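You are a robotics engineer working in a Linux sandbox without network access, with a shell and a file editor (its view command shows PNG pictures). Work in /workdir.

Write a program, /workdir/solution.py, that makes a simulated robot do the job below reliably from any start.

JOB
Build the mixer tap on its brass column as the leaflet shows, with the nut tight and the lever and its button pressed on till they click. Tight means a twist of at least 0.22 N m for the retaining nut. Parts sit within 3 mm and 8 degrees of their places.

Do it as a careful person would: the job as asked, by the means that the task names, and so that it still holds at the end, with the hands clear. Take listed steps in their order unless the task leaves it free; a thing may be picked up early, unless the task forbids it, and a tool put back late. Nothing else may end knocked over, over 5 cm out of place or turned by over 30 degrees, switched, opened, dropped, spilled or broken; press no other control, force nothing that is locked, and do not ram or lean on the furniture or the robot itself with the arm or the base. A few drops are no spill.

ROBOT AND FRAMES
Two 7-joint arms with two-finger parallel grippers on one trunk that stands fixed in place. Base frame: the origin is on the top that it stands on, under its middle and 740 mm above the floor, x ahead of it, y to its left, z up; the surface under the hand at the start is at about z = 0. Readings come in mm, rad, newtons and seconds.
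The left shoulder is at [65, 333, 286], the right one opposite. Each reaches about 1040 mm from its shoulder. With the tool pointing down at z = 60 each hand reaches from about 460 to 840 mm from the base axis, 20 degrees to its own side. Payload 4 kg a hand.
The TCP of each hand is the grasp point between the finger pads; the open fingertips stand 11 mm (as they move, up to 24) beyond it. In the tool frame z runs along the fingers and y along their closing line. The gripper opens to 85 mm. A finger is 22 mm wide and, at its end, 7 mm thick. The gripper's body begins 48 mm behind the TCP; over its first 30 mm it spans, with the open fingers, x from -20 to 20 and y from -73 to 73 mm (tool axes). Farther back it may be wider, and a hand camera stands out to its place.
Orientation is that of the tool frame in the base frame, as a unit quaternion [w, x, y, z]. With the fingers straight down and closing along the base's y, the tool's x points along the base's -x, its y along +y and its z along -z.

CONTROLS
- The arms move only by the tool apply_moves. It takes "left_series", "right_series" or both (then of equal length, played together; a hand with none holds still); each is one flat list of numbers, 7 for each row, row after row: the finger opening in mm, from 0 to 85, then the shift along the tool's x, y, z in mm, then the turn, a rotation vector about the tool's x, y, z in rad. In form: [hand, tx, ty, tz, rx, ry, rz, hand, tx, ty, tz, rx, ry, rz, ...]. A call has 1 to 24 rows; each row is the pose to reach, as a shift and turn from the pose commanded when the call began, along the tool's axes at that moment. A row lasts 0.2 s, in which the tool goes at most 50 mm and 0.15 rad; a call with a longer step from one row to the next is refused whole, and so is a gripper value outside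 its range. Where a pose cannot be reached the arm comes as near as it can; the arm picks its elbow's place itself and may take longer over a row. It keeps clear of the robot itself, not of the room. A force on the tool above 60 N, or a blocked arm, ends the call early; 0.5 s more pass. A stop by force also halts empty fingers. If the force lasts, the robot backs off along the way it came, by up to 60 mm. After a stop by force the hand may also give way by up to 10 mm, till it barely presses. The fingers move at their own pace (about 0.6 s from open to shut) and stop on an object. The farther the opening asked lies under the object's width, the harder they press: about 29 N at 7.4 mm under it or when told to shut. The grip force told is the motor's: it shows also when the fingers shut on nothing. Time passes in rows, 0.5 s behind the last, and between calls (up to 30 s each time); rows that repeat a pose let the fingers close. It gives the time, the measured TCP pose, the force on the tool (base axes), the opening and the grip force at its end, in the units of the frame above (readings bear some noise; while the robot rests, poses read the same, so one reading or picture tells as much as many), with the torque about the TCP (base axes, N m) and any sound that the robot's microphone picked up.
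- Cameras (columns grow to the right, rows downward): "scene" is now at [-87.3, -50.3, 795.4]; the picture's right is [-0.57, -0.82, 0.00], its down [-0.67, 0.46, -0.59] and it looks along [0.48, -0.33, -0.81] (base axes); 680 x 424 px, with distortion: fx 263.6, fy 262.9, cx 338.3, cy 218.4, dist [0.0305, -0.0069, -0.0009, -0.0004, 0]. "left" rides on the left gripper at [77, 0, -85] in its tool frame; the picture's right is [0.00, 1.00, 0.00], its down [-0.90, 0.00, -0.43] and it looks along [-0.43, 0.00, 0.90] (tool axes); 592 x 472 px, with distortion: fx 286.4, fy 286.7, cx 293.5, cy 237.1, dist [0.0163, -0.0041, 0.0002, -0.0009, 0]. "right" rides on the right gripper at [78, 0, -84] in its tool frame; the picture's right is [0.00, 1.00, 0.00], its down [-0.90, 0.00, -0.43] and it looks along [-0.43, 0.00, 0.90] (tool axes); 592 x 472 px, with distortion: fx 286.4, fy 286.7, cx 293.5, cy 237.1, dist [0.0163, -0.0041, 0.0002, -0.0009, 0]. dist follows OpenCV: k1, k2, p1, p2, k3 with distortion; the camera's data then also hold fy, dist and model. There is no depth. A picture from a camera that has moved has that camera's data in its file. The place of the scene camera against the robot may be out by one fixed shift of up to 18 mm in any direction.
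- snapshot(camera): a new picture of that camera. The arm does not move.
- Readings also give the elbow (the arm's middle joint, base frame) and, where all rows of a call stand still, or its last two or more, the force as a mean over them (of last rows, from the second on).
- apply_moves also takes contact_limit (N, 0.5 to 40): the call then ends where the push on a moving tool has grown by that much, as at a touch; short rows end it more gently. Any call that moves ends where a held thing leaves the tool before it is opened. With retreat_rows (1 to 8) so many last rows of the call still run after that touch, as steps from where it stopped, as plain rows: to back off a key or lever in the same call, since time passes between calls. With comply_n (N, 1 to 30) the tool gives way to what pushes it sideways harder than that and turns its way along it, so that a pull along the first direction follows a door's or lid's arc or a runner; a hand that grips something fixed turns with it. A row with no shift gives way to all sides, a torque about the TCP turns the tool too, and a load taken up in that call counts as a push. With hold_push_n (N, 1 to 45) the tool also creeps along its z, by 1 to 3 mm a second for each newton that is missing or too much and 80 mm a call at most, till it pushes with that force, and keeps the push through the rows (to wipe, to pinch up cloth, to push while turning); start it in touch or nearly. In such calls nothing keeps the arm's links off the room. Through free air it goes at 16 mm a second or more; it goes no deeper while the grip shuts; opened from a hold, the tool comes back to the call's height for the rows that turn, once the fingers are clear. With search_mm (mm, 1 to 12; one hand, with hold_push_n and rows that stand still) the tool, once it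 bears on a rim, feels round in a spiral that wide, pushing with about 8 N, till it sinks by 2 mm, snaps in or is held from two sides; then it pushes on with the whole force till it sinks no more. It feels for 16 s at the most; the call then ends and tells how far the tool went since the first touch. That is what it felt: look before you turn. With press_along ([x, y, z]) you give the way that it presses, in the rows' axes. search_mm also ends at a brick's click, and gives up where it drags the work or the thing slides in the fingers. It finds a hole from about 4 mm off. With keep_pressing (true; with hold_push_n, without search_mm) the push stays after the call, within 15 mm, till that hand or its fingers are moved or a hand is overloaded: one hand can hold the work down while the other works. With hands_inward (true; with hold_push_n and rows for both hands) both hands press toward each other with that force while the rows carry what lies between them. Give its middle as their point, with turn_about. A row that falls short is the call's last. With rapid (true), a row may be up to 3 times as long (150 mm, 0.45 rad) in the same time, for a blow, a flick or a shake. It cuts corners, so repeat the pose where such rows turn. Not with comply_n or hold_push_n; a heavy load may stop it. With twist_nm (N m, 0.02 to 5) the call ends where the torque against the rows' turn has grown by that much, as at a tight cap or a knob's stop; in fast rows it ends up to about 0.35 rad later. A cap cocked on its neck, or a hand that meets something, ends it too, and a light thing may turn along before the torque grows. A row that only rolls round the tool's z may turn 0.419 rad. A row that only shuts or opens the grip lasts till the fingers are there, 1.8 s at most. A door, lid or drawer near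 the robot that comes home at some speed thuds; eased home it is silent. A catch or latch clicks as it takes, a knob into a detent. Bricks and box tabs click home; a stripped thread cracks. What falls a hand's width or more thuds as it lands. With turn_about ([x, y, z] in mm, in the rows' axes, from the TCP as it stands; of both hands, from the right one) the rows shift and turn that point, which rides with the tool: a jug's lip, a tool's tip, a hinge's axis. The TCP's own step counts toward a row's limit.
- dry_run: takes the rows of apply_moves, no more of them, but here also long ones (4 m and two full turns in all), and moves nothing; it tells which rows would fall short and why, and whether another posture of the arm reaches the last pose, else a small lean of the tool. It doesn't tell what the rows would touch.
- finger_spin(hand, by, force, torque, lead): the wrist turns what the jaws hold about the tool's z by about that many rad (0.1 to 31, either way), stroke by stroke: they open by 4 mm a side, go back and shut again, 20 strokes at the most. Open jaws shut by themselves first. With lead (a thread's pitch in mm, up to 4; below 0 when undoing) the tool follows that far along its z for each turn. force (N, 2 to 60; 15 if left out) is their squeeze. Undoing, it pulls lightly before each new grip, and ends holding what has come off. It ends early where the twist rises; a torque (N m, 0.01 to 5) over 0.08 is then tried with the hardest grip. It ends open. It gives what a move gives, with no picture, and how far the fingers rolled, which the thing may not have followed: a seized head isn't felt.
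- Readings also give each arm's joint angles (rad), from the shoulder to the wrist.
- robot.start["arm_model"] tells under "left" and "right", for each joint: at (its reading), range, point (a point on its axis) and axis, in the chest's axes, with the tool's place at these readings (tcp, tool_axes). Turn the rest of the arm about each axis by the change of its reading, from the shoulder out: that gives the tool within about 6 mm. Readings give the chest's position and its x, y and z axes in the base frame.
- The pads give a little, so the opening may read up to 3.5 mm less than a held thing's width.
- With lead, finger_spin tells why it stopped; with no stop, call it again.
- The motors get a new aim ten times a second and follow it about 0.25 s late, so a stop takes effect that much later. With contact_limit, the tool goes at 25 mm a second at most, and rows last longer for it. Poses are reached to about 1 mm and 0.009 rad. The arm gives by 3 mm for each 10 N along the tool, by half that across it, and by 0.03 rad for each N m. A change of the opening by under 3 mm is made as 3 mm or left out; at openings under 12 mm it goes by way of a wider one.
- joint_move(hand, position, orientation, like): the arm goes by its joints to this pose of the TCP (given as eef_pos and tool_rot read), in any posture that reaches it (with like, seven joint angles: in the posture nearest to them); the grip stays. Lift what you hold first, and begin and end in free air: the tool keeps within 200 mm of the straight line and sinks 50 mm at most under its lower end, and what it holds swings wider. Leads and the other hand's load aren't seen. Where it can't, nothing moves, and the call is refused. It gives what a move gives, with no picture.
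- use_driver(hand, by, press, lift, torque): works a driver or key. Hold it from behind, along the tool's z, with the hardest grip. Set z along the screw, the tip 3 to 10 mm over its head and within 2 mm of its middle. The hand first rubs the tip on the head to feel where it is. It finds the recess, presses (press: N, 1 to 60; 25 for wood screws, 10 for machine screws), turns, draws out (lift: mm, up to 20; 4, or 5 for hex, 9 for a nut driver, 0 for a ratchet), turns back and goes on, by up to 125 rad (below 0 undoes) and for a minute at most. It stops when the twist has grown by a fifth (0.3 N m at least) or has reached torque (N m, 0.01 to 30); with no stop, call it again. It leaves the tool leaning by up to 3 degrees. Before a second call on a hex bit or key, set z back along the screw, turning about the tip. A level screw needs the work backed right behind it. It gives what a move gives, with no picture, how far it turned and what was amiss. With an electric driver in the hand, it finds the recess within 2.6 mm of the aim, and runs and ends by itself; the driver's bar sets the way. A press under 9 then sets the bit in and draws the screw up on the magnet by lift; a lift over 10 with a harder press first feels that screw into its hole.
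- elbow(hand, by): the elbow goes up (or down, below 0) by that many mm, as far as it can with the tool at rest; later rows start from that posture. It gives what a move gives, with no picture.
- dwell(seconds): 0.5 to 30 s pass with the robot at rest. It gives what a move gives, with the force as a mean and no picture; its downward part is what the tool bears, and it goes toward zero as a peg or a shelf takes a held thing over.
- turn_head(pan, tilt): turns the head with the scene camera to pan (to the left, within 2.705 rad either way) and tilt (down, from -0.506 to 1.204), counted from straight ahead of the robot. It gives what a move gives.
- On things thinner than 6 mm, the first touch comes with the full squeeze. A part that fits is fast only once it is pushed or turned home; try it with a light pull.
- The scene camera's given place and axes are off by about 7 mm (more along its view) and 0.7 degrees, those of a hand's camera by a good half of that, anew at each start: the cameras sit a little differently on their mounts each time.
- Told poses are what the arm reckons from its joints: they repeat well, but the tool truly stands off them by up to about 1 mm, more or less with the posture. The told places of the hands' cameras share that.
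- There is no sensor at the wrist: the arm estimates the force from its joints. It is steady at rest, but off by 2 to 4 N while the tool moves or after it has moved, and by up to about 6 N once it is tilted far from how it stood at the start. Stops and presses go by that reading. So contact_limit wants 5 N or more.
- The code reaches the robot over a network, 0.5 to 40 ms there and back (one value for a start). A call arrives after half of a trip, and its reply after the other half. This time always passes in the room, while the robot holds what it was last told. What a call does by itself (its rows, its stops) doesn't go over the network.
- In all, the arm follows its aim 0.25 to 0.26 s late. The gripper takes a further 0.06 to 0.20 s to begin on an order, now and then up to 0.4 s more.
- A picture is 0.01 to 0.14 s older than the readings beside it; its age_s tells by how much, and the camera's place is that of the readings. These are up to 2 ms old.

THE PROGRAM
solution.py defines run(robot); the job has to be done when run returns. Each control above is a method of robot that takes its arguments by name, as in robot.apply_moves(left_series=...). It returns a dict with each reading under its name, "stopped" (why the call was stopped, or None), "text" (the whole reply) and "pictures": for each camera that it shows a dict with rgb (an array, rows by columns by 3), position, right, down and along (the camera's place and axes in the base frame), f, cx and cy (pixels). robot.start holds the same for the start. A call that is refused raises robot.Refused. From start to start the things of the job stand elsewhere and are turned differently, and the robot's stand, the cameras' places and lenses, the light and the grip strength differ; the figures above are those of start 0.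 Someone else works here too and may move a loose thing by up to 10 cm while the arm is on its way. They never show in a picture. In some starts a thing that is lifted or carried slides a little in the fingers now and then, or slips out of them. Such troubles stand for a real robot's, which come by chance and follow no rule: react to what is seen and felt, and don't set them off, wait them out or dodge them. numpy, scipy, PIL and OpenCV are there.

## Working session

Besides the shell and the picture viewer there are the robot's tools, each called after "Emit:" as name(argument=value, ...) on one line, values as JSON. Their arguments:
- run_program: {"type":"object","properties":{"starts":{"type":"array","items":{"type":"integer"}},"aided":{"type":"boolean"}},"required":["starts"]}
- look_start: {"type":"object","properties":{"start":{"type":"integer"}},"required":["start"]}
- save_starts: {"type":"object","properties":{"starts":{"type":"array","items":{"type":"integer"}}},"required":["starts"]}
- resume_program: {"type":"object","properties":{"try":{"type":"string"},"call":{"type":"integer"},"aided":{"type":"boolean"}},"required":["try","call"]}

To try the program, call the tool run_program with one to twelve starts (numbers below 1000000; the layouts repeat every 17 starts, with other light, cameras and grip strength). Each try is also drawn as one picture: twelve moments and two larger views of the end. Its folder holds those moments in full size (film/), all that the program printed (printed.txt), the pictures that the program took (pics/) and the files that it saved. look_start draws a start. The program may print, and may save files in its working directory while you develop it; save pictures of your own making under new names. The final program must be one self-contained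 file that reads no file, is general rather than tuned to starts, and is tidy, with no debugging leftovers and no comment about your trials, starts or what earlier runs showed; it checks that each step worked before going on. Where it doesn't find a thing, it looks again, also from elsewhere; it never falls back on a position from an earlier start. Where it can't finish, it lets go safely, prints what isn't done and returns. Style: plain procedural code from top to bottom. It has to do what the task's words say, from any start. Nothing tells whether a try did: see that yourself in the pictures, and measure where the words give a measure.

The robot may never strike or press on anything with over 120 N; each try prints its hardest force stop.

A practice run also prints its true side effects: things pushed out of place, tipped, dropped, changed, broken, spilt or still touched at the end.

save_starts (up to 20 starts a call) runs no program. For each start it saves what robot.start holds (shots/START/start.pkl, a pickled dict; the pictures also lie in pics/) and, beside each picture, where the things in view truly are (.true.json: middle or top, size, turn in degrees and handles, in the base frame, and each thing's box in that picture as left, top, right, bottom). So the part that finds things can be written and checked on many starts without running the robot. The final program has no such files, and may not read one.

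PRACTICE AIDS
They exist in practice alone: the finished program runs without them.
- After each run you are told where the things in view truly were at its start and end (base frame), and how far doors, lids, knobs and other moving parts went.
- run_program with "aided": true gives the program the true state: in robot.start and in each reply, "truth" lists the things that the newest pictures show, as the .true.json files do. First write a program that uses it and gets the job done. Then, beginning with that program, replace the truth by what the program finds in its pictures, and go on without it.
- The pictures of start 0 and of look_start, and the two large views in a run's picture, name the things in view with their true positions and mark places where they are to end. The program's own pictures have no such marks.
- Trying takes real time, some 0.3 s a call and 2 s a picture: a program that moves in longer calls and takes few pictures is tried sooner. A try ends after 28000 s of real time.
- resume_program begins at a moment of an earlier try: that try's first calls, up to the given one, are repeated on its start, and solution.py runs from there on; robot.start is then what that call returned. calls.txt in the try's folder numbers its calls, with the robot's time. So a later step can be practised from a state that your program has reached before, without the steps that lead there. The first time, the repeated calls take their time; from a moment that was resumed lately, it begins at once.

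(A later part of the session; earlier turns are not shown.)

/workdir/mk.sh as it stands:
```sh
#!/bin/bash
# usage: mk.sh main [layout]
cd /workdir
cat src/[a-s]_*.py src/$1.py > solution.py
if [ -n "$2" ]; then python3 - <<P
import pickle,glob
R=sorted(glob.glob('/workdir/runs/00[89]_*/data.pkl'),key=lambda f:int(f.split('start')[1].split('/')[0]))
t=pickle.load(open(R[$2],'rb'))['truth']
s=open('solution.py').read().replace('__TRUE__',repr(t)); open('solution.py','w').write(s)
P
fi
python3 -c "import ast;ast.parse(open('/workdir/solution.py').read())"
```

Emit:
run_program(starts=[5000,5001,5002,5003,5004,5005,5006,5007,5008,5009,5010,5011])

```text
start 5000: the program ran to its end; ended at 1488 s after 779 calls; force stops 0; side effects: none; picture: runs/044_start5000/film.png
truly, at the start (base frame, mm): foot ring middle [175.0, -144.0, 6.0], turned 112.0 degrees; glide ring middle [150.0, 23.0, 4.0], turned -18.0 degrees; swivel spout middle [308.0, 195.0, 28.0], turned 128.0 degrees; mixer cartridge middle [263.0, -313.0, 35.0], turned -83.0 degrees; limiter ring middle [472.0, 109.0, 5.0], turned 159.0 degrees; cover dome middle [429.0, -305.0, 22.0], turned -177.0 degrees; retaining nut middle [342.0, -320.0, 15.0], turned 29.0 degrees; tap lever middle [450.0, -425.0, 17.0], turned -47.0 degrees; cover button middle [248.0, -480.0, 8.0], turned -28.0 degrees; leaflet middle [624.0, -113.0, 133.0], turned -90.0 degrees
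truly, at the end (base frame, mm): foot ring middle [385.0, -135.0, 26.0], turned 87.0 degrees; glide ring middle [385.0, -135.0, 36.0], turned -88.0 degrees; swivel spout middle [311.0, -135.0, 78.0], turned -90.0 degrees; glide ring middle [385.0, -135.0, 87.0], turned -24.0 degrees; cover dome middle [385.0, -134.0, 112.0], turned -156.0 degrees; tap lever middle [348.0, -135.0, 153.0], turned -90.0 degrees; cover button middle [385.0, -135.0, 166.0], turned -67.0 degrees; filter cartridge middle [285.0, 435.0, 48.0], turned 25.0 degrees; filter cartridge middle [355.0, 505.0, 48.0], turned 50.0 degrees; spout rest middle [317.0, 172.0, 23.0], turned 4.0 degrees; filter cartridge middle [255.0, 525.0, 48.0], turned 0.0 degrees; leaflet middle [624.0, -113.0, 133.0], turned -90.0 degrees; filter housing middle [395.0, 697.0, 93.0], turned -90.0 degrees; stained cartridge middle [395.0, 697.0, 82.0], turned -10.0 degrees
Trying again, since the right arm was stopped on its way: stopped in row 6 (right hand): the held thing left the tool; the commanded pose is now the measured one.
Trying again, since the right arm was stopped on its way: stopped in row 6 (right hand): the held thing left the tool; the commanded pose is now the measured one.
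Trying again, since the right arm was stopped on its way: stopped in row 5 (right hand): the held thing left the tool; the commanded pose is now the measured one.
The tap is built.

start 5001: the program ran to its end; ended at 1050 s after 558 calls; force stops 0; side effects: none; picture: runs/044_start5001/film.png
truly, at the start (base frame, mm): foot ring middle [265.0, -87.0, 6.0], turned 16.0 degrees; glide ring middle [157.0, -336.0, 4.0], turned -108.0 degrees; swivel spout middle [426.0, -245.0, 32.0], turned -160.0 degrees; glide ring middle [225.0, -769.0, 4.0], turned -4.0 degrees; mixer cartridge middle [320.0, -630.0, 35.0], turned -37.0 degrees; limiter ring middle [262.0, -179.0, 5.0], turned 146.0 degrees; cover dome middle [213.0, -473.0, 22.0], turned -154.0 degrees; retaining nut middle [110.0, -738.0, 15.0], turned -173.0 degrees; tap lever middle [426.0, -729.0, 17.0], turned 42.0 degrees; cover button middle [173.0, -548.0, 8.0], turned -16.0 degrees; filter cartridge middle [355.0, 155.0, 48.0], turned 50.0 degrees; filter cartridge middle [285.0, 85.0, 48.0], turned 25.0 degrees; spout rest middle [410.0, -219.0, 23.0], turned -15.0 degrees; filter cartridge middle [255.0, 175.0, 48.0], turned 0.0 degrees; filter housing middle [395.0, 347.0, 93.0], turned -90.0 degrees; stained cartridge middle [395.0, 347.0, 82.0], turned -10.0 degrees
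truly, at the end (base frame, mm): foot ring middle [385.0, -485.0, 26.0], turned -94.0 degrees; glide ring middle [385.0, -485.0, 87.0], turned -154.0 degrees; swivel spout middle [311.0, -486.0, 78.0], turned -89.0 degrees; glide ring middle [385.0, -485.0, 36.0], turned 40.0 degrees; cover dome middle [384.0, -485.0, 112.0], turned -131.0 degrees; tap lever middle [349.0, -484.0, 153.0], turned -91.0 degrees; cover button middle [385.0, -485.0, 167.0], turned 29.0 degrees; filter housing middle [395.0, 347.0, 93.0], turned -90.0 degrees; filter housing middle [395.0, 442.0, 93.0], turned -90.0 degrees; stained cartridge middle [395.0, 347.0, 82.0], turned -10.0 degrees; stained cartridge middle [395.0, 442.0, 82.0], turned -10.0 degrees; filter housing middle [395.0, 537.0, 93.0], turned -90.0 degrees; filter base middle [395.0, 415.0, 85.0], turned -90.0 degrees; stained cartridge middle [395.0, 537.0, 82.0], turned -10.0 degrees; filter cartridge middle [355.0, 155.0, 48.0], turned 50.0 degrees; spout rest middle [410.0, -219.0, 23.0], turned -15.0 degrees
Trying again, since the right arm was stopped on its way: stopped in row 6 (right hand): the held thing left the tool; the commanded pose is now the measured one.
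Trying again, since the fingers did not close on the lever as they should.
The tap is built.

start 5002: the program ran to its end; ended at 826 s after 432 calls; force stops 0; side effects: none; picture: runs/044_start5002/film.png
truly, at the start (base frame, mm): foot ring middle [224.0, -218.0, 6.0], turned 0.0 degrees; glide ring middle [203.0, 57.0, 4.0], turned 95.0 degrees; swivel spout middle [331.0, 266.0, 36.0], turned -109.0 degrees; glide ring middle [506.0, -309.0, 4.0], turned -163.0 degrees; mixer cartridge middle [205.0, -80.0, 35.0], turned 62.0 degrees; limiter ring middle [163.0, 129.0, 5.0], turned -20.0 degrees; cover dome middle [311.0, -169.0, 22.0], turned 91.0 degrees; retaining nut middle [269.0, -332.0, 15.0], turned 142.0 degrees; tap lever middle [447.0, -195.0, 17.0], turned 2.0 degrees; cover button middle [373.0, -264.0, 8.0], turned -27.0 degrees; leaflet middle [611.0, -11.0, 133.0], turned -87.0 degrees; spout rest middle [400.0, 224.0, 23.0], turned -4.0 degrees
truly, at the end (base frame, mm): foot ring middle [385.0, -36.0, 26.0], turned -21.0 degrees; glide ring middle [385.0, -35.0, 87.0], turned 5.0 degrees; swivel spout middle [311.0, -36.0, 78.0], turned -89.0 degrees; glide ring middle [386.0, -35.0, 36.0], turned -162.0 degrees; limiter ring middle [385.0, -35.0, 126.0], turned -42.0 degrees; cover dome middle [385.0, -35.0, 112.0], turned 114.0 degrees; tap lever middle [349.0, -35.0, 153.0], turned -90.0 degrees; cover button middle [385.0, -35.0, 166.0], turned -4.0 degrees; spout rest middle [400.0, 224.0, 23.0], turned -4.0 degrees; filter cartridge middle [285.0, 535.0, 48.0], turned 25.0 degrees; filter cartridge middle [355.0, 605.0, 48.0], turned 50.0 degrees; filter cartridge middle [255.0, 625.0, 48.0],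 turned 0.0 degrees
Trying again, since that ring is not the foot ring.
Trying again, since that ring is not the foot ring.
The tap is built.

start 5003: the program ran to its end; ended at 718 s after 373 calls; force stops 0; side effects: none; picture: runs/044_start5003/film.png
truly, at the start (base frame, mm): foot ring middle [218.0, -336.0, 6.0], turned 83.0 degrees; glide ring middle [371.0, -286.0, 4.0], turned -101.0 degrees; swivel spout middle [410.0, 0.0, 28.0], turned 65.0 degrees; glide ring middle [277.0, -631.0, 4.0], turned -133.0 degrees; mixer cartridge middle [370.0, -653.0, 35.0], turned 37.0 degrees; limiter ring middle [142.0, -203.0, 5.0], turned -24.0 degrees; cover dome middle [267.0, -444.0, 22.0], turned -18.0 degrees; retaining nut middle [327.0, -795.0, 15.0], turned -130.0 degrees; tap lever middle [262.0, -543.0, 17.0], turned -100.0 degrees; cover button middle [421.0, -548.0, 8.0], turned -85.0 degrees; spout rest middle [425.0, -119.0, 23.0], turned -6.0 degrees; filter cartridge middle [285.0, 135.0, 48.0], turned 25.0 degrees; filter cartridge middle [355.0, 205.0, 48.0], turned 50.0 degrees
truly, at the end (base frame, mm): foot ring middle [385.0, -435.0, 26.0], turned 16.0 degrees; glide ring middle [385.0, -435.0, 36.0], turned -80.0 degrees; swivel spout middle [311.0, -435.0, 78.0], turned -90.0 degrees; glide ring middle [385.0, -434.0, 87.0], turned -88.0 degrees; cover dome middle [384.0, -435.0, 112.0], turned 35.0 degrees; tap lever middle [348.0, -435.0, 153.0], turned -91.0 degrees; cover button middle [385.0, -435.0, 166.0], turned -17.0 degrees; filter housing middle [395.0, 397.0, 93.0], turned -90.0 degrees; stained cartridge middle [395.0, 397.0, 82.0], turned -10.0 degrees; filter cartridge middle [355.0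, 205.0, 48.0], turned 50.0 degrees; leaflet middle [604.0, -389.0, 133.0], turned -92.0 degrees; filter cartridge middle [255.0, 225.0, 48.0], turned 0.0 degrees; filter base middle [395.0, 465.0, 85.0], turned -90.0 degrees; filter cartridge middle [285.0, 135.0, 48.0], turned 25.0 degrees; spout rest middle [425.0, -119.0, 23.0], turned -6.0 degrees
The tap is built.

start 5004: the program ran to its end; ended at 2622 s after 1296 calls; force stops 0; side effects: none; picture: runs/044_start5004/film.png
truly, at the start (base frame, mm): foot ring middle [298.0, 232.0, 6.0], turned -6.0 degrees; glide ring middle [23.0, 167.0, 4.0], turned 68.0 degrees; swivel spout middle [218.0, 446.0, 29.0], turned 125.0 degrees; glide ring middle [439.0, -122.0, 4.0], turned 8.0 degrees; mixer cartridge middle [261.0, 150.0, 35.0], turned 81.0 degrees; cover dome middle [108.0, -34.0, 22.0], turned -107.0 degrees; retaining nut middle [341.0, -205.0, 15.0], turned 106.0 degrees; tap lever middle [168.0, -236.0, 17.0], turned -100.0 degrees; cover button middle [313.0, -60.0, 8.0], turned -159.0 degrees; leaflet middle [578.0, 173.0, 133.0], turned -87.0 degrees; spout rest middle [395.0, 338.0, 23.0], turned 0.0 degrees; filter cartridge middle [285.0, 635.0, 48.0], turned 25.0 degrees; filter cartridge middle [355.0, 705.0, 48.0], turned 50.0 degrees
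truly, at the end (base frame, mm): foot ring middle [385.0, 66.0, 26.0], turned -47.0 degrees; glide ring middle [385.0, 65.0, 36.0], turned 113.0 degrees; swivel spout middle [311.0, 66.0, 78.0], turned -91.0 degrees; glide ring middle [385.0, 65.0, 87.0], turned 52.0 degrees; mixer cartridge middle [383.0, 65.0, 117.0], turned -89.0 degrees; limiter ring middle [385.0, 65.0, 126.0], turned 126.0 degrees; cover dome middle [386.0, 64.0, 112.0], turned -84.0 degrees; tap lever middle [348.0, 65.0, 153.0], turned -90.0 degrees; cover button middle [287.0, -81.0, 8.0], turned -36.0 degrees; spout rest middle [395.0, 338.0, 23.0], turned 0.0 degrees; leaflet middle [578.0, 173.0, 133.0], turned -87.0 degrees; filter cartridge middle [285.0, 635.0, 48.0], turned 25.0 degrees
Trying again, since that ring is not the foot ring.
Trying again, since that ring is not the foot ring.
Trying again, since the left arm was stopped on its way: stopped in row 4 (left hand): the held thing left the tool; the commanded pose is now the measured one.
Looking from elsewhere, since joint_move was refused: it found no way there; nothing moved.
Trying again, since the left arm was stopped on its way: stopped in row 5 (left hand): the held thing left the tool; the commanded pose is now the measured one.
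Looking from elsewhere, since joint_move was refused: it found no way there; nothing moved.
Looking from elsewhere, since joint_move was refused: it found no way there; nothing moved.
Trying again, since the nut slipped out.
Trying again, since the right arm was stopped on its way: stopped in row 3 (right hand): the held thing left the tool; the commanded pose is now the measured one.
Trying again, since the nut slipped out.
Trying again, since the right arm was stopped on its way: stopped in row 7 (right hand): the held thing left the tool; the commanded pose is now the measured one.
Trying again, since the left arm was stopped on its way: stopped in row 20 (left hand): the held thing left the tool; the commanded pose is now the measured one.
Trying again, since no hand can take the button where it has fallen.
Trying again, since no hand can take the button where it has fallen.
Trying again, since no hand can take the button where it has fallen.
Trying again, since no hand can take the button where it has fallen.
Trying again, since no hand can take the button where it has fallen.
Trying again, since no hand can take the button where it has fallen.
Trying again, since no hand can take the button where it has fallen.
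Trying again, since no hand can take the button where it has fallen.
Trying again, since no hand can take the button where it has fallen.
Trying again, since no hand can take the button where it has fallen.
Trying again, since no hand can take the button where it has fallen.
Giving up, since no hand can take the button where it has fallen.
Not done: button.

start 5005: the program ran to its end; ended at 785 s after 400 calls; force stops 0; side effects: none; picture: runs/044_start5005/film.png
truly, at the start (base frame, mm): foot ring middle [228.0, 183.0, 6.0], turned -109.0 degrees; glide ring middle [206.0, 65.0, 4.0], turned 84.0 degrees; swivel spout middle [240.0, 280.0, 28.0], turned 86.0 degrees; glide ring middle [229.0, -123.0, 4.0], turned -126.0 degrees; mixer cartridge middle [129.0, 56.0, 35.0], turned -99.0 degrees; limiter ring middle [237.0, 404.0, 5.0], turned -110.0 degrees; cover dome middle [355.0, -82.0, 22.0], turned -103.0 degrees; retaining nut middle [301.0, -366.0, 15.0], turned 119.0 degrees; tap lever middle [437.0, -124.0, 17.0], turned -171.0 degrees; cover button middle [60.0, -176.0, 8.0], turned -67.0 degrees; leaflet middle [559.0, 177.0, 133.0], turned -86.0 degrees; spout rest middle [395.0, 337.0, 23.0], turned 0.0 degrees
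truly, at the end (base frame, mm): foot ring middle [385.0, 65.0, 26.0], turned -70.0 degrees; glide ring middle [385.0, 65.0, 36.0], turned 85.0 degrees; swivel spout middle [311.0, 65.0, 78.0], turned -90.0 degrees; glide ring middle [385.0, 65.0, 87.0], turned -172.0 degrees; cover dome middle [385.0, 64.0, 112.0], turned -129.0 degrees; tap lever middle [348.0, 66.0, 153.0], turned -91.0 degrees; cover button middle [385.0, 65.0, 166.0], turned 24.0 degrees; spout rest middle [395.0, 337.0, 23.0], turned 0.0 degrees; leaflet middle [559.0, 177.0, 133.0], turned -86.0 degrees; filter cartridge middle [285.0, 635.0, 48.0], turned 25.0 degrees
Trying again, since the fingers did not close on the dome as they should.
The tap is built.

start 5006: the program ran to its end; ended at 752 s after 388 calls; force stops 0; side effects: none; picture: runs/044_start5006/film.png
truly, at the start (base frame, mm): foot ring middle [233.0, -24.0, 6.0], turned 83.0 degrees; glide ring middle [222.0, -267.0, 4.0], turned 75.0 degrees; swivel spout middle [471.0, -147.0, 36.0], turned 104.0 degrees; glide ring middle [277.0, -747.0, 4.0], turned -131.0 degrees; mixer cartridge middle [406.0, -698.0, 35.0], turned 65.0 degrees; limiter ring middle [226.0, -105.0, 5.0], turned 65.0 degrees; cover dome middle [379.0, -618.0, 22.0], turned -73.0 degrees; retaining nut middle [261.0, -591.0, 15.0], turned -61.0 degrees; tap lever middle [223.0, -428.0, 17.0], turned -2.0 degrees; cover button middle [161.0, -711.0, 8.0], turned 74.0 degrees; spout rest middle [421.0, -139.0, 23.0], turned 14.0 degrees; filter cartridge middle [285.0, 135.0, 48.0], turned 25.0 degrees; filter cartridge middle [355.0, 205.0, 48.0], turned 50.0 degrees
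truly, at the end (base frame, mm): foot ring middle [385.0, -435.0, 26.0], turned -9.0 degrees; glide ring middle [385.0, -435.0, 87.0], turned 30.0 degrees; swivel spout middle [311.0, -435.0, 78.0], turned -90.0 degrees; glide ring middle [385.0, -435.0, 36.0], turned -110.0 degrees; cover dome middle [384.0, -435.0, 112.0], turned -50.0 degrees; tap lever middle [348.0, -434.0, 153.0], turned -91.0 degrees; cover button middle [385.0, -435.0, 166.0], turned 141.0 degrees; filter housing middle [395.0, 397.0, 93.0], turned -90.0 degrees; stained cartridge middle [395.0, 397.0, 82.0], turned -10.0 degrees; filter housing middle [395.0, 492.0, 93.0], turned -90.0 degrees; stained cartridge middle [395.0, 492.0, 82.0], turned -10.0 degrees; filter cartridge middle [355.0, 205.0, 48.0], turned 50.0 degrees; filter cartridge middle [255.0, 225.0, 48.0], turned 0.0 degrees; filter housing middle [395.0, 587.0, 93.0], turned -90.0 degrees; filter base middle [395.0, 465.0, 85.0], turned -90.0 degrees; leaflet middle [626.0, -433.0, 133.0], turned -92.0 degrees
Trying again, since that ring is not the foot ring.
Trying again, since that ring is not the foot ring.
The tap is built.

start 5007: the program ran to its end; ended at 931 s after 498 calls; force stops 0; side effects: none; picture: runs/044_start5007/film.png
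truly, at the start (base frame, mm): foot ring middle [211.0, -261.0, 6.0], turned -144.0 degrees; glide ring middle [222.0, -537.0, 4.0], turned 21.0 degrees; swivel spout middle [447.0, -168.0, 28.0], turned -149.0 degrees; glide ring middle [375.0, -824.0, 4.0], turned -58.0 degrees; mixer cartridge middle [134.0, -834.0, 35.0], turned -145.0 degrees; limiter ring middle [466.0, -405.0, 5.0], turned 113.0 degrees; retaining nut middle [180.0, -740.0, 15.0], turned -9.0 degrees; tap lever middle [426.0, -744.0, 17.0], turned -94.0 degrees; cover button middle [479.0, -636.0, 8.0], turned -105.0 degrees; filter cartridge middle [355.0, 105.0, 48.0], turned 50.0 degrees; filter cartridge middle [285.0, 35.0, 48.0], turned 25.0 degrees; filter housing middle [395.0, 297.0, 93.0], turned -90.0 degrees; filter cartridge middle [255.0, 125.0, 48.0], turned 0.0 degrees; stained cartridge middle [395.0, 297.0, 82.0], turned -10.0 degrees
truly, at the end (base frame, mm): foot ring middle [385.0, -535.0, 26.0], turned 151.0 degrees; glide ring middle [386.0, -535.0, 36.0], turned 45.0 degrees; swivel spout middle [311.0, -535.0, 78.0], turned -90.0 degrees; glide ring middle [385.0, -536.0, 87.0], turned -36.0 degrees; limiter ring middle [385.0, -535.0, 126.0], turned 91.0 degrees; cover dome middle [385.0, -535.0, 112.0], turned 47.0 degrees; tap lever middle [348.0, -534.0, 153.0], turned -91.0 degrees; cover button middle [385.0, -535.0, 166.0], turned -127.0 degrees; filter housing middle [395.0, 297.0, 93.0], turned -90.0 degrees; filter housing middle [395.0, 392.0, 93.0], turned -90.0 degrees; stained cartridge middle [395.0, 297.0, 82.0], turned -10.0 degrees; stained cartridge middle [395.0, 392.0, 82.0], turned -10.0 degrees; filter housing middle [395.0, 487.0, 93.0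], turned -90.0 degrees; stained cartridge middle [395.0, 487.0, 82.0], turned -10.0 degrees; filter base middle [395.0, 365.0, 85.0], turned -90.0 degrees; spout rest middle [385.0, -239.0, 23.0], turned 4.0 degrees
Trying again, since that ring is not the foot ring.
Trying again, since the right arm was stopped on its way: stopped in row 7 (right hand): the held thing left the tool; the commanded pose is now the measured one.
Trying again, since the right arm was stopped on its way: stopped in row 6 (right hand): the held thing left the tool; the commanded pose is now the measured one.
The tap is built.

start 5008: the program ran to its end; ended at 669 s after 342 calls; force stops 0; side effects: none; picture: runs/044_start5008/film.png
truly, at the start (base frame, mm): foot ring middle [210.0, -388.0, 6.0], turned -130.0 degrees; glide ring middle [157.0, -184.0, 4.0], turned -52.0 degrees; swivel spout middle [400.0, -157.0, 28.0], turned 88.0 degrees; glide ring middle [159.0, -485.0, 4.0], turned 27.0 degrees; mixer cartridge middle [472.0, -503.0, 35.0], turned 106.0 degrees; limiter ring middle [196.0, -100.0, 5.0], turned 160.0 degrees; cover dome middle [336.0, -617.0, 22.0], turned 172.0 degrees; retaining nut middle [194.0, -729.0, 15.0], turned 97.0 degrees; tap lever middle [162.0, -565.0, 17.0], turned -88.0 degrees; cover button middle [346.0, -548.0, 8.0], turned 175.0 degrees; spout rest middle [411.0, -152.0, 23.0], turned -8.0 degrees
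truly, at the end (base frame, mm): foot ring middle [385.0, -385.0, 26.0], turned -90.0 degrees; glide ring middle [385.0, -385.0, 87.0], turned -97.0 degrees; swivel spout middle [311.0, -384.0, 78.0], turned -90.0 degrees; glide ring middle [385.0, -385.0, 36.0], turned 71.0 degrees; mixer cartridge middle [383.0, -385.0, 117.0], turned -89.0 degrees; cover dome middle [386.0, -386.0, 112.0], turned -143.0 degrees; tap lever middle [348.0, -385.0, 153.0], turned -90.0 degrees; cover button middle [385.0, -385.0, 166.0], turned -163.0 degrees; filter housing middle [395.0, 447.0, 93.0], turned -90.0 degrees; filter cartridge middle [355.0, 255.0, 48.0], turned 50.0 degrees; filter cartridge middle [255.0, 275.0, 48.0], turned 0.0 degrees; filter cartridge middle [285.0, 185.0, 48.0], turned 25.0 degrees; leaflet middle [627.0, -368.0, 133.0], turned -88.0 degrees; filter base middle [395.0, 515.0, 85.0], turned -90.0 degrees; spout rest middle [411.0, -152.0, 23.0], turned -8.0 degrees
Trying again, since that ring is not the foot ring.
Trying again, since no hand can take the mounted spout.
Trying again, since no hand can take the mounted spout.
Giving up, since no hand can take the mounted spout.
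Not done: the last check.

start 5009: the program ran to its end; ended at 283 s after 186 calls; force stops 0; side effects: none; picture: runs/044_start5009/film.png
truly, at the start (base frame, mm): foot ring middle [40.0, 201.0, 6.0], turned 50.0 degrees; glide ring middle [223.0, 342.0, 4.0], turned -113.0 degrees; swivel spout middle [256.0, 472.0, 28.0], turned 119.0 degrees; glide ring middle [106.0, 5.0, 4.0], turned 67.0 degrees; mixer cartridge middle [283.0, 222.0, 35.0], turned 72.0 degrees; cover dome middle [298.0, -397.0, 22.0], turned -87.0 degrees; retaining nut middle [275.0, 13.0, 15.0], turned 58.0 degrees; tap lever middle [401.0, -131.0, 17.0], turned 151.0 degrees; cover button middle [309.0, -195.0, 8.0], turned 25.0 degrees; spout rest middle [395.0, 338.0, 23.0], turned 0.0 degrees; leaflet middle [599.0, 145.0, 133.0], turned -86.0 degrees; filter cartridge middle [285.0, 635.0, 48.0], turned 25.0 degrees
truly, at the end (base frame, mm): foot ring middle [385.0, 65.0, 26.0], turned 30.0 degrees; glide ring middle [223.0, 342.0, 4.0], turned -113.0 degrees; swivel spout middle [256.0, 472.0, 28.0], turned 119.0 degrees; glide ring middle [385.0, 65.0, 36.0], turned 10.0 degrees; mixer cartridge middle [283.0, 222.0, 35.0], turned 72.0 degrees; cover dome middle [298.0, -397.0, 22.0], turned -87.0 degrees; retaining nut middle [275.0, 13.0, 15.0], turned 58.0 degrees; tap lever middle [401.0, -131.0, 17.0], turned 151.0 degrees; cover button middle [309.0, -195.0, 8.0], turned 25.0 degrees; spout rest middle [395.0, 338.0, 23.0], turned 0.0 degrees; leaflet middle [599.0, 145.0, 133.0], turned -86.0 degrees; filter cartridge middle [285.0, 635.0, 48.0], turned 25.0 degrees
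Trying again, since that ring is not the foot ring.
Trying again, since that ring is not the foot ring.
Trying again, since the glide ring slipped out.
Trying again, since the left arm was stopped on its way: stopped in row 4 (left hand): the arm was blocked (hand on something outside); the commanded pose is now the measured one.
Trying again, since the left arm was stopped on its way: stopped in row 4 (left hand): the arm was blocked (hand on something outside); the commanded pose is now the measured one.
Trying again, since the left arm was stopped on its way: stopped in row 4 (left hand): the arm was blocked (hand on something outside); the commanded pose is now the measured one.
Trying again, since the left arm was stopped on its way: stopped in row 4 (left hand): the arm was blocked (hand on something outside); the commanded pose is now the measured one.
Trying again, since the left arm was stopped on its way: stopped in row 4 (left hand): the arm was blocked (hand on something outside); the commanded pose is now the measured one.
Trying again, since the left arm was stopped on its way: stopped in row 4 (left hand): the arm was blocked (hand on something outside); the commanded pose is now the measured one.
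Trying again, since the left arm was stopped on its way: stopped in row 4 (left hand): the arm was blocked (hand on something outside); the commanded pose is now the measured one.
Trying again, since the left arm was stopped on its way: stopped in row 4 (left hand): the arm was blocked (hand on something outside); the commanded pose is now the measured one.
Trying again, since the left arm was stopped on its way: stopped in row 4 (left hand): the arm was blocked (hand on something outside); the commanded pose is now the measured one.
Trying again, since the left arm was stopped on its way: stopped in row 4 (left hand): the arm was blocked (hand on something outside); the commanded pose is now the measured one.
Giving up, since the left arm was stopped on its way: stopped in row 4 (left hand): the arm was blocked (hand on something outside); the commanded pose is now the measured one.
Not done: glide ring, spout, glide ring, cartridge, nut, limiter ring, dome, lever, button.
While leaving, the left arm was stopped on its way: stopped in row 4 (left hand): the arm was blocked (hand on something outside); the commanded pose is now the measured one.

start 5010: the program ran to its end; ended at 716 s after 367 calls; force stops 0; side effects: none; picture: runs/044_start5010/film.png
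truly, at the start (base frame, mm): foot ring middle [256.0, 257.0, 6.0], turned -141.0 degrees; glide ring middle [215.0, 409.0, 4.0], turned 38.0 degrees; swivel spout middle [237.0, 32.0, 28.0], turned -51.0 degrees; glide ring middle [176.0, -172.0, 4.0], turned 1.0 degrees; mixer cartridge middle [422.0, -273.0, 35.0], turned -109.0 degrees; limiter ring middle [146.0, 199.0, 5.0], turned 63.0 degrees; cover dome middle [378.0, -183.0, 22.0], turned 155.0 degrees; retaining nut middle [309.0, -475.0, 15.0], turned -6.0 degrees; tap lever middle [315.0, -301.0, 17.0], turned 29.0 degrees; cover button middle [142.0, -256.0, 8.0], turned -163.0 degrees; leaflet middle [608.0, -65.0, 133.0], turned -88.0 degrees; spout rest middle [395.0, 237.0, 23.0], turned 0.0 degrees
truly, at the end (base frame, mm): foot ring middle [385.0, -35.0, 26.0], turned -163.0 degrees; glide ring middle [385.0, -35.0, 36.0], turned 37.0 degrees; swivel spout middle [311.0, -34.0, 78.0], turned -91.0 degrees; glide ring middle [386.0, -35.0, 87.0], turned 0.0 degrees; cover dome middle [386.0, -35.0, 112.0], turned 133.0 degrees; tap lever middle [349.0, -35.0, 153.0], turned -90.0 degrees; cover button middle [385.0, -35.0, 166.0], turned 130.0 degrees; spout rest middle [395.0, 237.0, 23.0], turned 0.0 degrees; filter cartridge middle [285.0, 535.0, 48.0], turned 25.0 degrees; filter cartridge middle [355.0, 605.0, 48.0], turned 50.0 degrees; leaflet middle [608.0, -65.0, 133.0], turned -88.0 degrees; filter cartridge middle [255.0, 625.0, 48.0], turned 0.0 degrees
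The tap is built.

start 5011: the program ran to its end; ended at 772 s after 407 calls; force stops 0; side effects: none; picture: runs/044_start5011/film.png
truly, at the start (base frame, mm): foot ring middle [239.0, -397.0, 6.0], turned -170.0 degrees; glide ring middle [280.0, 29.0, 4.0], turned 129.0 degrees; swivel spout middle [235.0, -156.0, 28.0], turned -87.0 degrees; glide ring middle [265.0, -487.0, 4.0], turned -180.0 degrees; mixer cartridge middle [309.0, -303.0, 35.0], turned -43.0 degrees; limiter ring middle [240.0, -269.0, 5.0], turned 11.0 degrees; cover dome middle [449.0, -644.0, 22.0], turned 122.0 degrees; retaining nut middle [180.0, -614.0, 15.0], turned -126.0 degrees; tap lever middle [481.0, -417.0, 17.0], turned -3.0 degrees; cover button middle [275.0, -585.0, 8.0], turned 53.0 degrees; spout rest middle [395.0, -163.0, 23.0], turned 0.0 degrees; filter cartridge middle [355.0, 205.0, 48.0], turned 50.0 degrees; filter cartridge middle [285.0, 135.0, 48.0], turned 25.0 degrees
truly, at the end (base frame, mm): foot ring middle [385.0, -435.0, 26.0], turned -125.0 degrees; glide ring middle [385.0, -435.0, 36.0], turned -7.0 degrees; swivel spout middle [311.0, -435.0, 78.0], turned -90.0 degrees; glide ring middle [385.0, -435.0, 87.0], turned 113.0 degrees; cover dome middle [384.0, -435.0, 112.0], turned 146.0 degrees; tap lever middle [348.0, -436.0, 153.0], turned -89.0 degrees; cover button middle [386.0, -435.0, 167.0], turned 76.0 degrees; filter housing middle [395.0, 397.0, 93.0], turned -90.0 degrees; stained cartridge middle [395.0, 397.0, 82.0], turned -10.0 degrees; filter housing middle [395.0, 492.0, 93.0], turned -90.0 degrees; stained cartridge middle [395.0, 492.0, 82.0], turned -10.0 degrees; filter cartridge middle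 [355.0, 205.0, 48.0], turned 50.0 degrees; filter cartridge middle [255.0, 225.0, 48.0], turned 0.0 degrees; filter housing middle [395.0, 587.0, 93.0], turned -90.0 degrees; filter base middle [395.0, 465.0, 85.0], turned -90.0 degrees; leaflet middle [628.0, -430.0, 133.0], turned -89.0 degrees
Trying again, since the dome is no longer where it was.
Trying again, since the fingers did not close on the limiter ring as they should.
The tap is built.
```

```bash
cd /workdir; ls runs/044_start5009 runs/044_start5009/film; tail -62 runs/044_start5009/calls.txt | cut -c1-260 | head -42
```

```text
runs/044_start5009:
calls.txt
film
film.png
pics
printed.txt
solution.py

runs/044_start5009/film:
00_0s.png
01_21s.png
02_42s.png
03_56s.png
04_77s.png
05_100s.png
06_124s.png
07_153s.png
08_186s.png
09_206s.png
10_244s.png
11_283s.png
125 179.6 s apply_moves
126 180.5 s apply_moves
127 180.5 s snapshot
128 181.2 s dry_run
129 185.9 s apply_moves
130 186.6 s apply_moves
131 186.7 s dry_run
132 191.0 s apply_moves
133 191.1 s snapshot
134 195.2 s apply_moves
135 196.1 s apply_moves
136 197.0 s apply_moves
137 197.9 s apply_moves
138 199.5 s apply_moves
139 201.2 s apply_moves
140 201.3 s dry_run
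141 204.7 s apply_moves
142 205.6 s apply_moves
143 206.5 s apply_moves
144 207.4 s apply_moves
145 211.9 s apply_moves
146 215.1 s apply_moves
147 216.4 s apply_moves
148 217.7 s apply_moves
149 220.1 s dry_run
150 223.0 s apply_moves
151 223.0 s snapshot
152 223.9 s dry_run
153 228.4 s apply_moves
154 230.3 s apply_moves
155 230.3 s snapshot
156 234.5 s apply_moves
157 235.4 s apply_moves
158 236.3 s apply_moves
159 237.3 s apply_moves
160 239.1 s apply_moves
161 240.8 s apply_moves
162 240.9 s dry_run
163 244.4 s apply_moves
164 245.3 s apply_moves
165 246.2 s apply_moves
166 247.2 s apply_moves
```

View /workdir/runs/044_start5009/film.png

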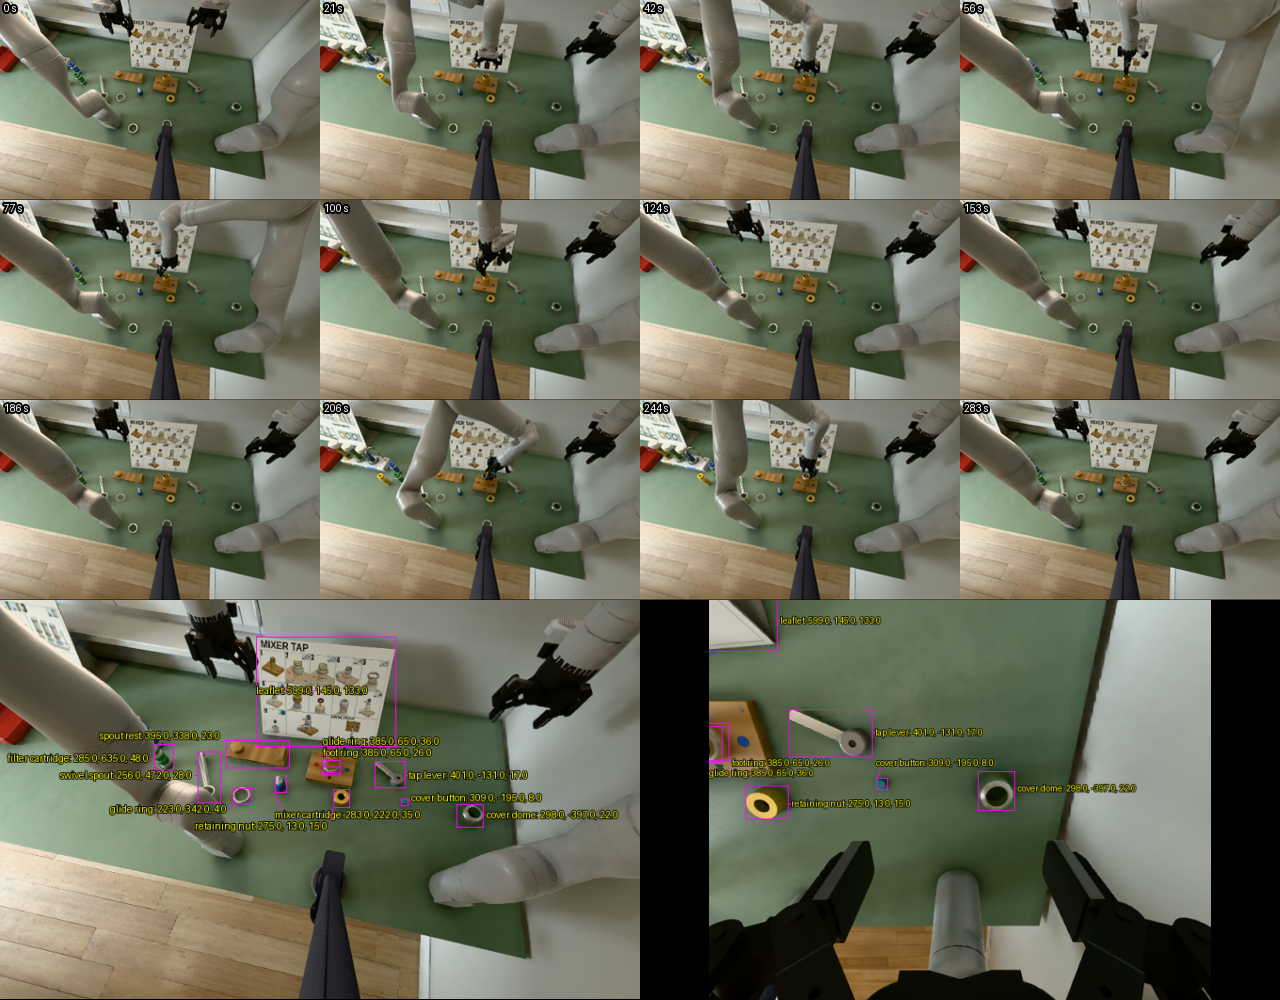

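```bash
cd /workdir && tail -22 runs/044_start5009/calls.txt | cut -c1-200; ./mk.sh z_dev; grep -n "^DROP" solution.py
```

```text
165 246.2 s apply_moves
166 247.2 s apply_moves
167 251.0 s apply_moves
168 252.8 s apply_moves
169 254.7 s apply_moves
170 256.6 s apply_moves
171 258.7 s apply_moves
172 260.5 s apply_moves
173 262.6 s apply_moves
174 264.4 s apply_moves
175 266.2 s apply_moves
176 268.0 s apply_moves
177 269.8 s apply_moves
178 271.6 s apply_moves
179 273.5 s apply_moves
180 275.3 s apply_moves
181 277.1 s apply_moves
182 278.9 s apply_moves
183 279.0 s dry_run
184 282.1 s apply_moves
185 282.2 s dry_run
186 283.3 s apply_moves
2199:DROP=0.0; DROPPED=set()
```

Emit:
run_program(starts=[5009,5008], aided=true)

```text
start 5009: the program ran to its end; ended at 1001 s after 541 calls; force stops 0; side effects: none; picture: runs/045_start5009/film.png
truly, at the start (base frame, mm): foot ring middle [40.0, 201.0, 6.0], turned 50.0 degrees; glide ring middle [223.0, 342.0, 4.0], turned -113.0 degrees; swivel spout middle [256.0, 472.0, 28.0], turned 119.0 degrees; glide ring middle [106.0, 5.0, 4.0], turned 67.0 degrees; mixer cartridge middle [283.0, 222.0, 35.0], turned 72.0 degrees; cover dome middle [298.0, -397.0, 22.0], turned -87.0 degrees; retaining nut middle [275.0, 13.0, 15.0], turned 58.0 degrees; tap lever middle [401.0, -131.0, 17.0], turned 151.0 degrees; cover button middle [309.0, -195.0, 8.0], turned 25.0 degrees; spout rest middle [395.0, 338.0, 23.0], turned 0.0 degrees; leaflet middle [599.0, 145.0, 133.0], turned -86.0 degrees; filter cartridge middle [285.0, 635.0, 48.0], turned 25.0 degrees
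truly, at the end (base frame, mm): foot ring middle [385.0, 65.0, 26.0], turned 5.0 degrees; glide ring middle [385.0, 65.0, 87.0], turned -159.0 degrees; swivel spout middle [311.0, 64.0, 78.0], turned -89.0 degrees; glide ring middle [385.0, 66.0, 36.0], turned 22.0 degrees; cover dome middle [385.0, 65.0, 112.0], turned -133.0 degrees; tap lever middle [348.0, 65.0, 153.0], turned -91.0 degrees; cover button middle [385.0, 65.0, 166.0], turned 47.0 degrees; spout rest middle [395.0, 338.0, 23.0], turned 0.0 degrees; leaflet middle [599.0, 145.0, 133.0], turned -86.0 degrees; filter cartridge middle [285.0, 635.0, 48.0], turned 25.0 degrees
Trying again, since that ring is not the foot ring. | Trying again, since that ring is not the foot ring. | Trying again, since the right arm was stopped on its way: stopped in r | The tap is built.

start 5008: the program ran to its end; ended at 687 s after 345 calls; force stops 0; side effects: none; picture: runs/045_start5008/film.png
truly, at the start (base frame, mm): foot ring middle [210.0, -388.0, 6.0], turned -130.0 degrees; glide ring middle [157.0, -184.0, 4.0], turned -52.0 degrees; swivel spout middle [400.0, -157.0, 28.0], turned 88.0 degrees; glide ring middle [159.0, -485.0, 4.0], turned 27.0 degrees; mixer cartridge middle [472.0, -503.0, 35.0], turned 106.0 degrees; limiter ring middle [196.0, -100.0, 5.0], turned 160.0 degrees; cover dome middle [336.0, -617.0, 22.0], turned 172.0 degrees; retaining nut middle [194.0, -729.0, 15.0], turned 97.0 degrees; tap lever middle [162.0, -565.0, 17.0], turned -88.0 degrees; cover button middle [346.0, -548.0, 8.0], turned 175.0 degrees; spout rest middle [411.0, -152.0, 23.0], turned -8.0 degrees
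truly, at the end (base frame, mm): foot ring middle [385.0, -385.0, 26.0], turned -85.0 degrees; glide ring middle [385.0, -385.0, 87.0], turned -97.0 degrees; swivel spout middle [311.0, -386.0, 78.0], turned -89.0 degrees; glide ring middle [385.0, -385.0, 36.0], turned 72.0 degrees; mixer cartridge middle [384.0, -385.0, 117.0], turned -90.0 degrees; cover dome middle [385.0, -385.0, 112.0], turned -142.0 degrees; tap lever middle [349.0, -385.0, 153.0], turned -90.0 degrees; cover button middle [386.0, -385.0, 166.0], turned -162.0 degrees; filter housing middle [395.0, 447.0, 93.0], turned -90.0 degrees; filter cartridge middle [355.0, 255.0, 48.0], turned 50.0 degrees; filter cartridge middle [255.0, 275.0, 48.0], turned 0.0 degrees; filter cartridge middle [285.0, 185.0, 48.0], turned 25.0 degrees; leaflet middle [627.0, -368.0, 133.0], turned -88.0 degrees; spout rest middle [410.0, -160.0, 23.0], turned -8.0 degrees; filter base middle [395.0, 515.0, 85.0], turned -90.0 degrees
Trying again, since that ring is not the foot ring. | Trying again, since the fingers did not close on the nut as they shoul | The tap is built.
```

```bash
cd /workdir; sed -n '/== glide/,/== spout/p' runs/045_start5009/log.txt | head -40 | cut -c1-200; grep "spout yaw" runs/045_start500[89]/log.txt; grep -h "spout yaw" runs/04[013]*/log.txt | awk '{print $3,$4,$5}' | tr '\n' ';'; ls runs/044_start5009/pics | tail -8; ls runs/044_start5008/pics | tail -8
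```

```text
== glide ring call 150 t 221.3 q3 0.787
 inspect glide ring [107.   5.   0.] ['0.91 [106.   5.]']
 plan left True 2.6 tilt 0.1 [ 0.  0. 22.]
 hover [ 0.4 -0.   0. ] 0.82
 footness [-1.9 -4.5 -2.6 -4.4] -7.9
  T lying [ 0.1 -0.3  0. ] tilt 0 0 
 shut 56.6
  T hold [0.2 0.2 0. ] tilt 0 0 
  T hold [-0.1 -0.3  0.6] tilt 0 0 
 lowered False -0.3
== spout call 173 t 259.7 q3 0.7
== glide ring call 278 t 453.8 q3 1.524
 inspect glide ring [223. 342.   0.] ['0.87 [223. 342.]']
 plan left True 4.4 tilt 0.4 [ 2.  0. 24.]
 hover [ 0.5 -0.1  0. ] 0.93
 footness [-2.2 -4.  -2.7 -5.5] -8.0
  T lying [ 0.3  0.1 -0. ] tilt 0 0 
 shut 55.9
  T hold [ 0.3 -0.1 -0. ] tilt 0 0 
  T hold [ 0.4 -0.  -0.2] tilt 0 0 
 lowered True 1.1
== cartridge call 299 t 486.5 q3 0.38
 inspect cartridge [283. 222.  -0.] ['0.66 [281. 223.]']
 plan left True 2.2 tilt 0.0 [-0. -0. 73.]
 hover [0.1 0.1 0. ] 0.9
  T lying [0.2 0.  0.1] tilt 0 0 yaw -0
 shut 9.1
  T hold [ 1.2 -0.3  0.1] tilt 0 0 yaw -1
  T hold [-0.1  0.6  0.6] tilt 0 0 yaw -0
 lowered True 0.3
== nut call 322 t 526.0 q3 0.78
 inspect nut [ 389. -265.    0.] ['0.91 [ 389. -265.]']
 plan right True 4.4 tilt 0.0 [-0. -0. 28.]
 hover [0.4 0.3 0. ] 0.76
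  T lying [-0.3 -0.3  0.1] tilt 0 0 
 shut 51.3
  T hold [-0.8 -0.4  0.1] tilt 0 0 
  T hold [-0.8  0.1  0.3] tilt 0 1 
 lowered True 0.4
 spin None 12.008 5 -2.4 
runs/045_start5008/log.txt: spout yaw -0.4 0.62 [-90.0]
runs/045_start5008/log.txt: spout yaw -0.3 0.62 [-89.0]
runs/045_start5009/log.txt: spout yaw 0.3 1.0 [-90.0]
runs/045_start5009/log.txt: spout yaw 0.7 0.82 [-89.0]
0.6 0.68 [];-0.9 0.72 [];0.2 0.65 [];-0.3 0.85 [];-1.6 0.55 [];-0.6 0.65 [];-0.4 0.85 [];-1.2 0.78 [];-0.0 0.8 [];-2.8 0.82 [];0.6 0.75 [];0.7 0.82 [];-0.1 0.9 [];-0.7 0.55 [];-0.7 0.97 [];-0.7 1.0 [];-0.2 0.95 [];-0.7 0.78 [];0.1 0.7 [];-0.3 0.65 [];-0.5 0.57 [];0.4 0.45 [];-0.5 0.95 [];0.3 0.75 [];-0.7 0.72 [];-0.4 0.95 [];-0.9 0.8 [];-0.4 0.93 [];0.2 0.95 [];-0.6 0.62 [];-0.7 0.47 [];-0.5 0.82 [];-0.3 0.75 [];0.5 0.9 [];1.0 0.95 [];-0.9 0.78 [];0.4 0.93 [];0.3 0.85 [];0.1 0.6 [];-0.8 0.78 [];-0.3 0.72 [];-0.5 0.93 [];-1.1 0.78 [];-0.4 0.93 [];0.1 0.62 [];0.1 0.57 [];-0.6 0.53 [];-0.9 0.47 [];0.2 0.75 [-90.0];0.1 0.38 [-89.0];0.6 0.93 [-89.0];0.6 0.93 [-89.0];0.6 0.82 [-89.0];0.8 0.82 [-89.0];0.2 0.72 [-90.0];-4.4 0.82 [-94.0];-0.5 0.78 [-90.0];0.4 0.47 [-90.0];-0.7 0.53 [-90.0];-0.4 0.57 [-91.0];-0.8 0.72 [-91.0];0.2 0.57 [-90.0];0.1 0.57 [-90.0];-0.1 0.45 [-90.0];0.7 0.6 [-89.0];149_right.json
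149_right.png
156_left.json
156_left.png
177_left.json
177_left.png
182_left.json
182_left.png
353_right.json
353_right.png
377_right.json
377_right.png
380_right.json
380_right.png
384_right.json
384_right.png
```

```bash
cd /workdir && ls runs/044_start5004/pics/*.png | wc -l; ls -v runs/044_start5004/pics/*.png | tail -70 | xargs -n1 basename | tr '\n' ' '; cat mont.py; cat runs/044_start5004/pics/$(ls -v runs/044_start5004/pics | grep json | tail -1); ls runs/044_start5004/pics | grep true | head -3; uptime; nproc
```

```text
246
1019_left.png 1022_left.png 1025_left.png 1043_left.png 1050_right.png 1053_right.png 1057_right.png 1063_left.png 1083_left.png 1089_right.png 1092_right.png 1100_left.png 1108_right.png 1129_right.png 1133_right.png 1137_right.png 1140_right.png 1143_right.png 1161_right.png 1164_right.png 1168_right.png 1174_left.png 1177_left.png 1182_right.png 1186_right.png 1191_right.png 1195_right.png 1198_right.png 1202_right.png 1206_right.png 1210_right.png 1213_right.png 1217_right.png 1221_right.png 1225_right.png 1228_right.png 1232_right.png 1237_right.png 1241_right.png 1244_right.png 1248_right.png 1252_right.png 1256_right.png 1259_right.png 1263_right.png 1267_right.png 1271_right.png 1274_right.png 1278_right.png 1282_right.png 1287_right.png 1290_right.png 1294_right.png 1297_right.png 1301_right.png 1304_right.png 1308_right.png 1312_right.png 1316_right.png 1319_right.png 1323_right.png 1327_right.png 1331_right.png 1334_right.png 1338_right.png 1347_right.png 1351_right.png 1354_right.png 1358_right.png 1362_right.png import sys, cv2, numpy as np
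def mont(items,out,cols=3,size=None,gain=None):
    ims=[]
    for it in items:
        if isinstance(it,np.ndarray): im=it; lab=None
        else:
            parts=it.split(':'); im=cv2.imread(parts[0]); lab=parts[0].split('/')[-1]
            if len(parts)>1:
                x,y,w,h=map(int,parts[1].split(',')); im=im[y:y+h,x:x+w]
        if size: im=cv2.resize(im,(size,int(round(size*im.shape[0]/im.shape[1]))),interpolation=cv2.INTER_CUBIC)
        if gain: im=np.clip(im.astype(float)*gain,0,255).astype(np.uint8)
        im=np.ascontiguousarray(im)
        if lab: cv2.putText(im,lab,(3,12),0,0.45,(0,255,255),1)
        ims.append(im)
    H=max(i.shape[0] for i in ims); W=max(i.shape[1] for i in ims)
    rows=(len(ims)+cols-1)//cols
    M=np.zeros((rows*H,cols*W,3),np.uint8)
    for k,i in enumerate(ims): M[k//cols*H:k//cols*H+i.shape[0],k%cols*W:k%cols*W+i.shape[1]]=i
    cv2.imwrite(out,M)
if __name__=='__main__':
    out,cols,size=sys.argv[1],int(sys.argv[2]),int(sys.argv[3])
    mont(sys.argv[4:],out,cols,size or None)
{"position": [285.2, -256.7, 173.1], "right": [-1.0, -0.0012, 0.0055], "down": [0.0035, 0.6262, 0.7796], "along": [-0.0044, 0.7796, -0.6262], "f": 286.4, "cx": 293.5, "cy": 237.1, "fy": 286.7, "dist": [0.0163, -0.0041, 0.0002, -0.0009, 0], "model": "radial", "age_s": 0.11} 17:12:10 up 13:59,  0 users,  load average: 0.04, 0.07, 0.13
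2
```

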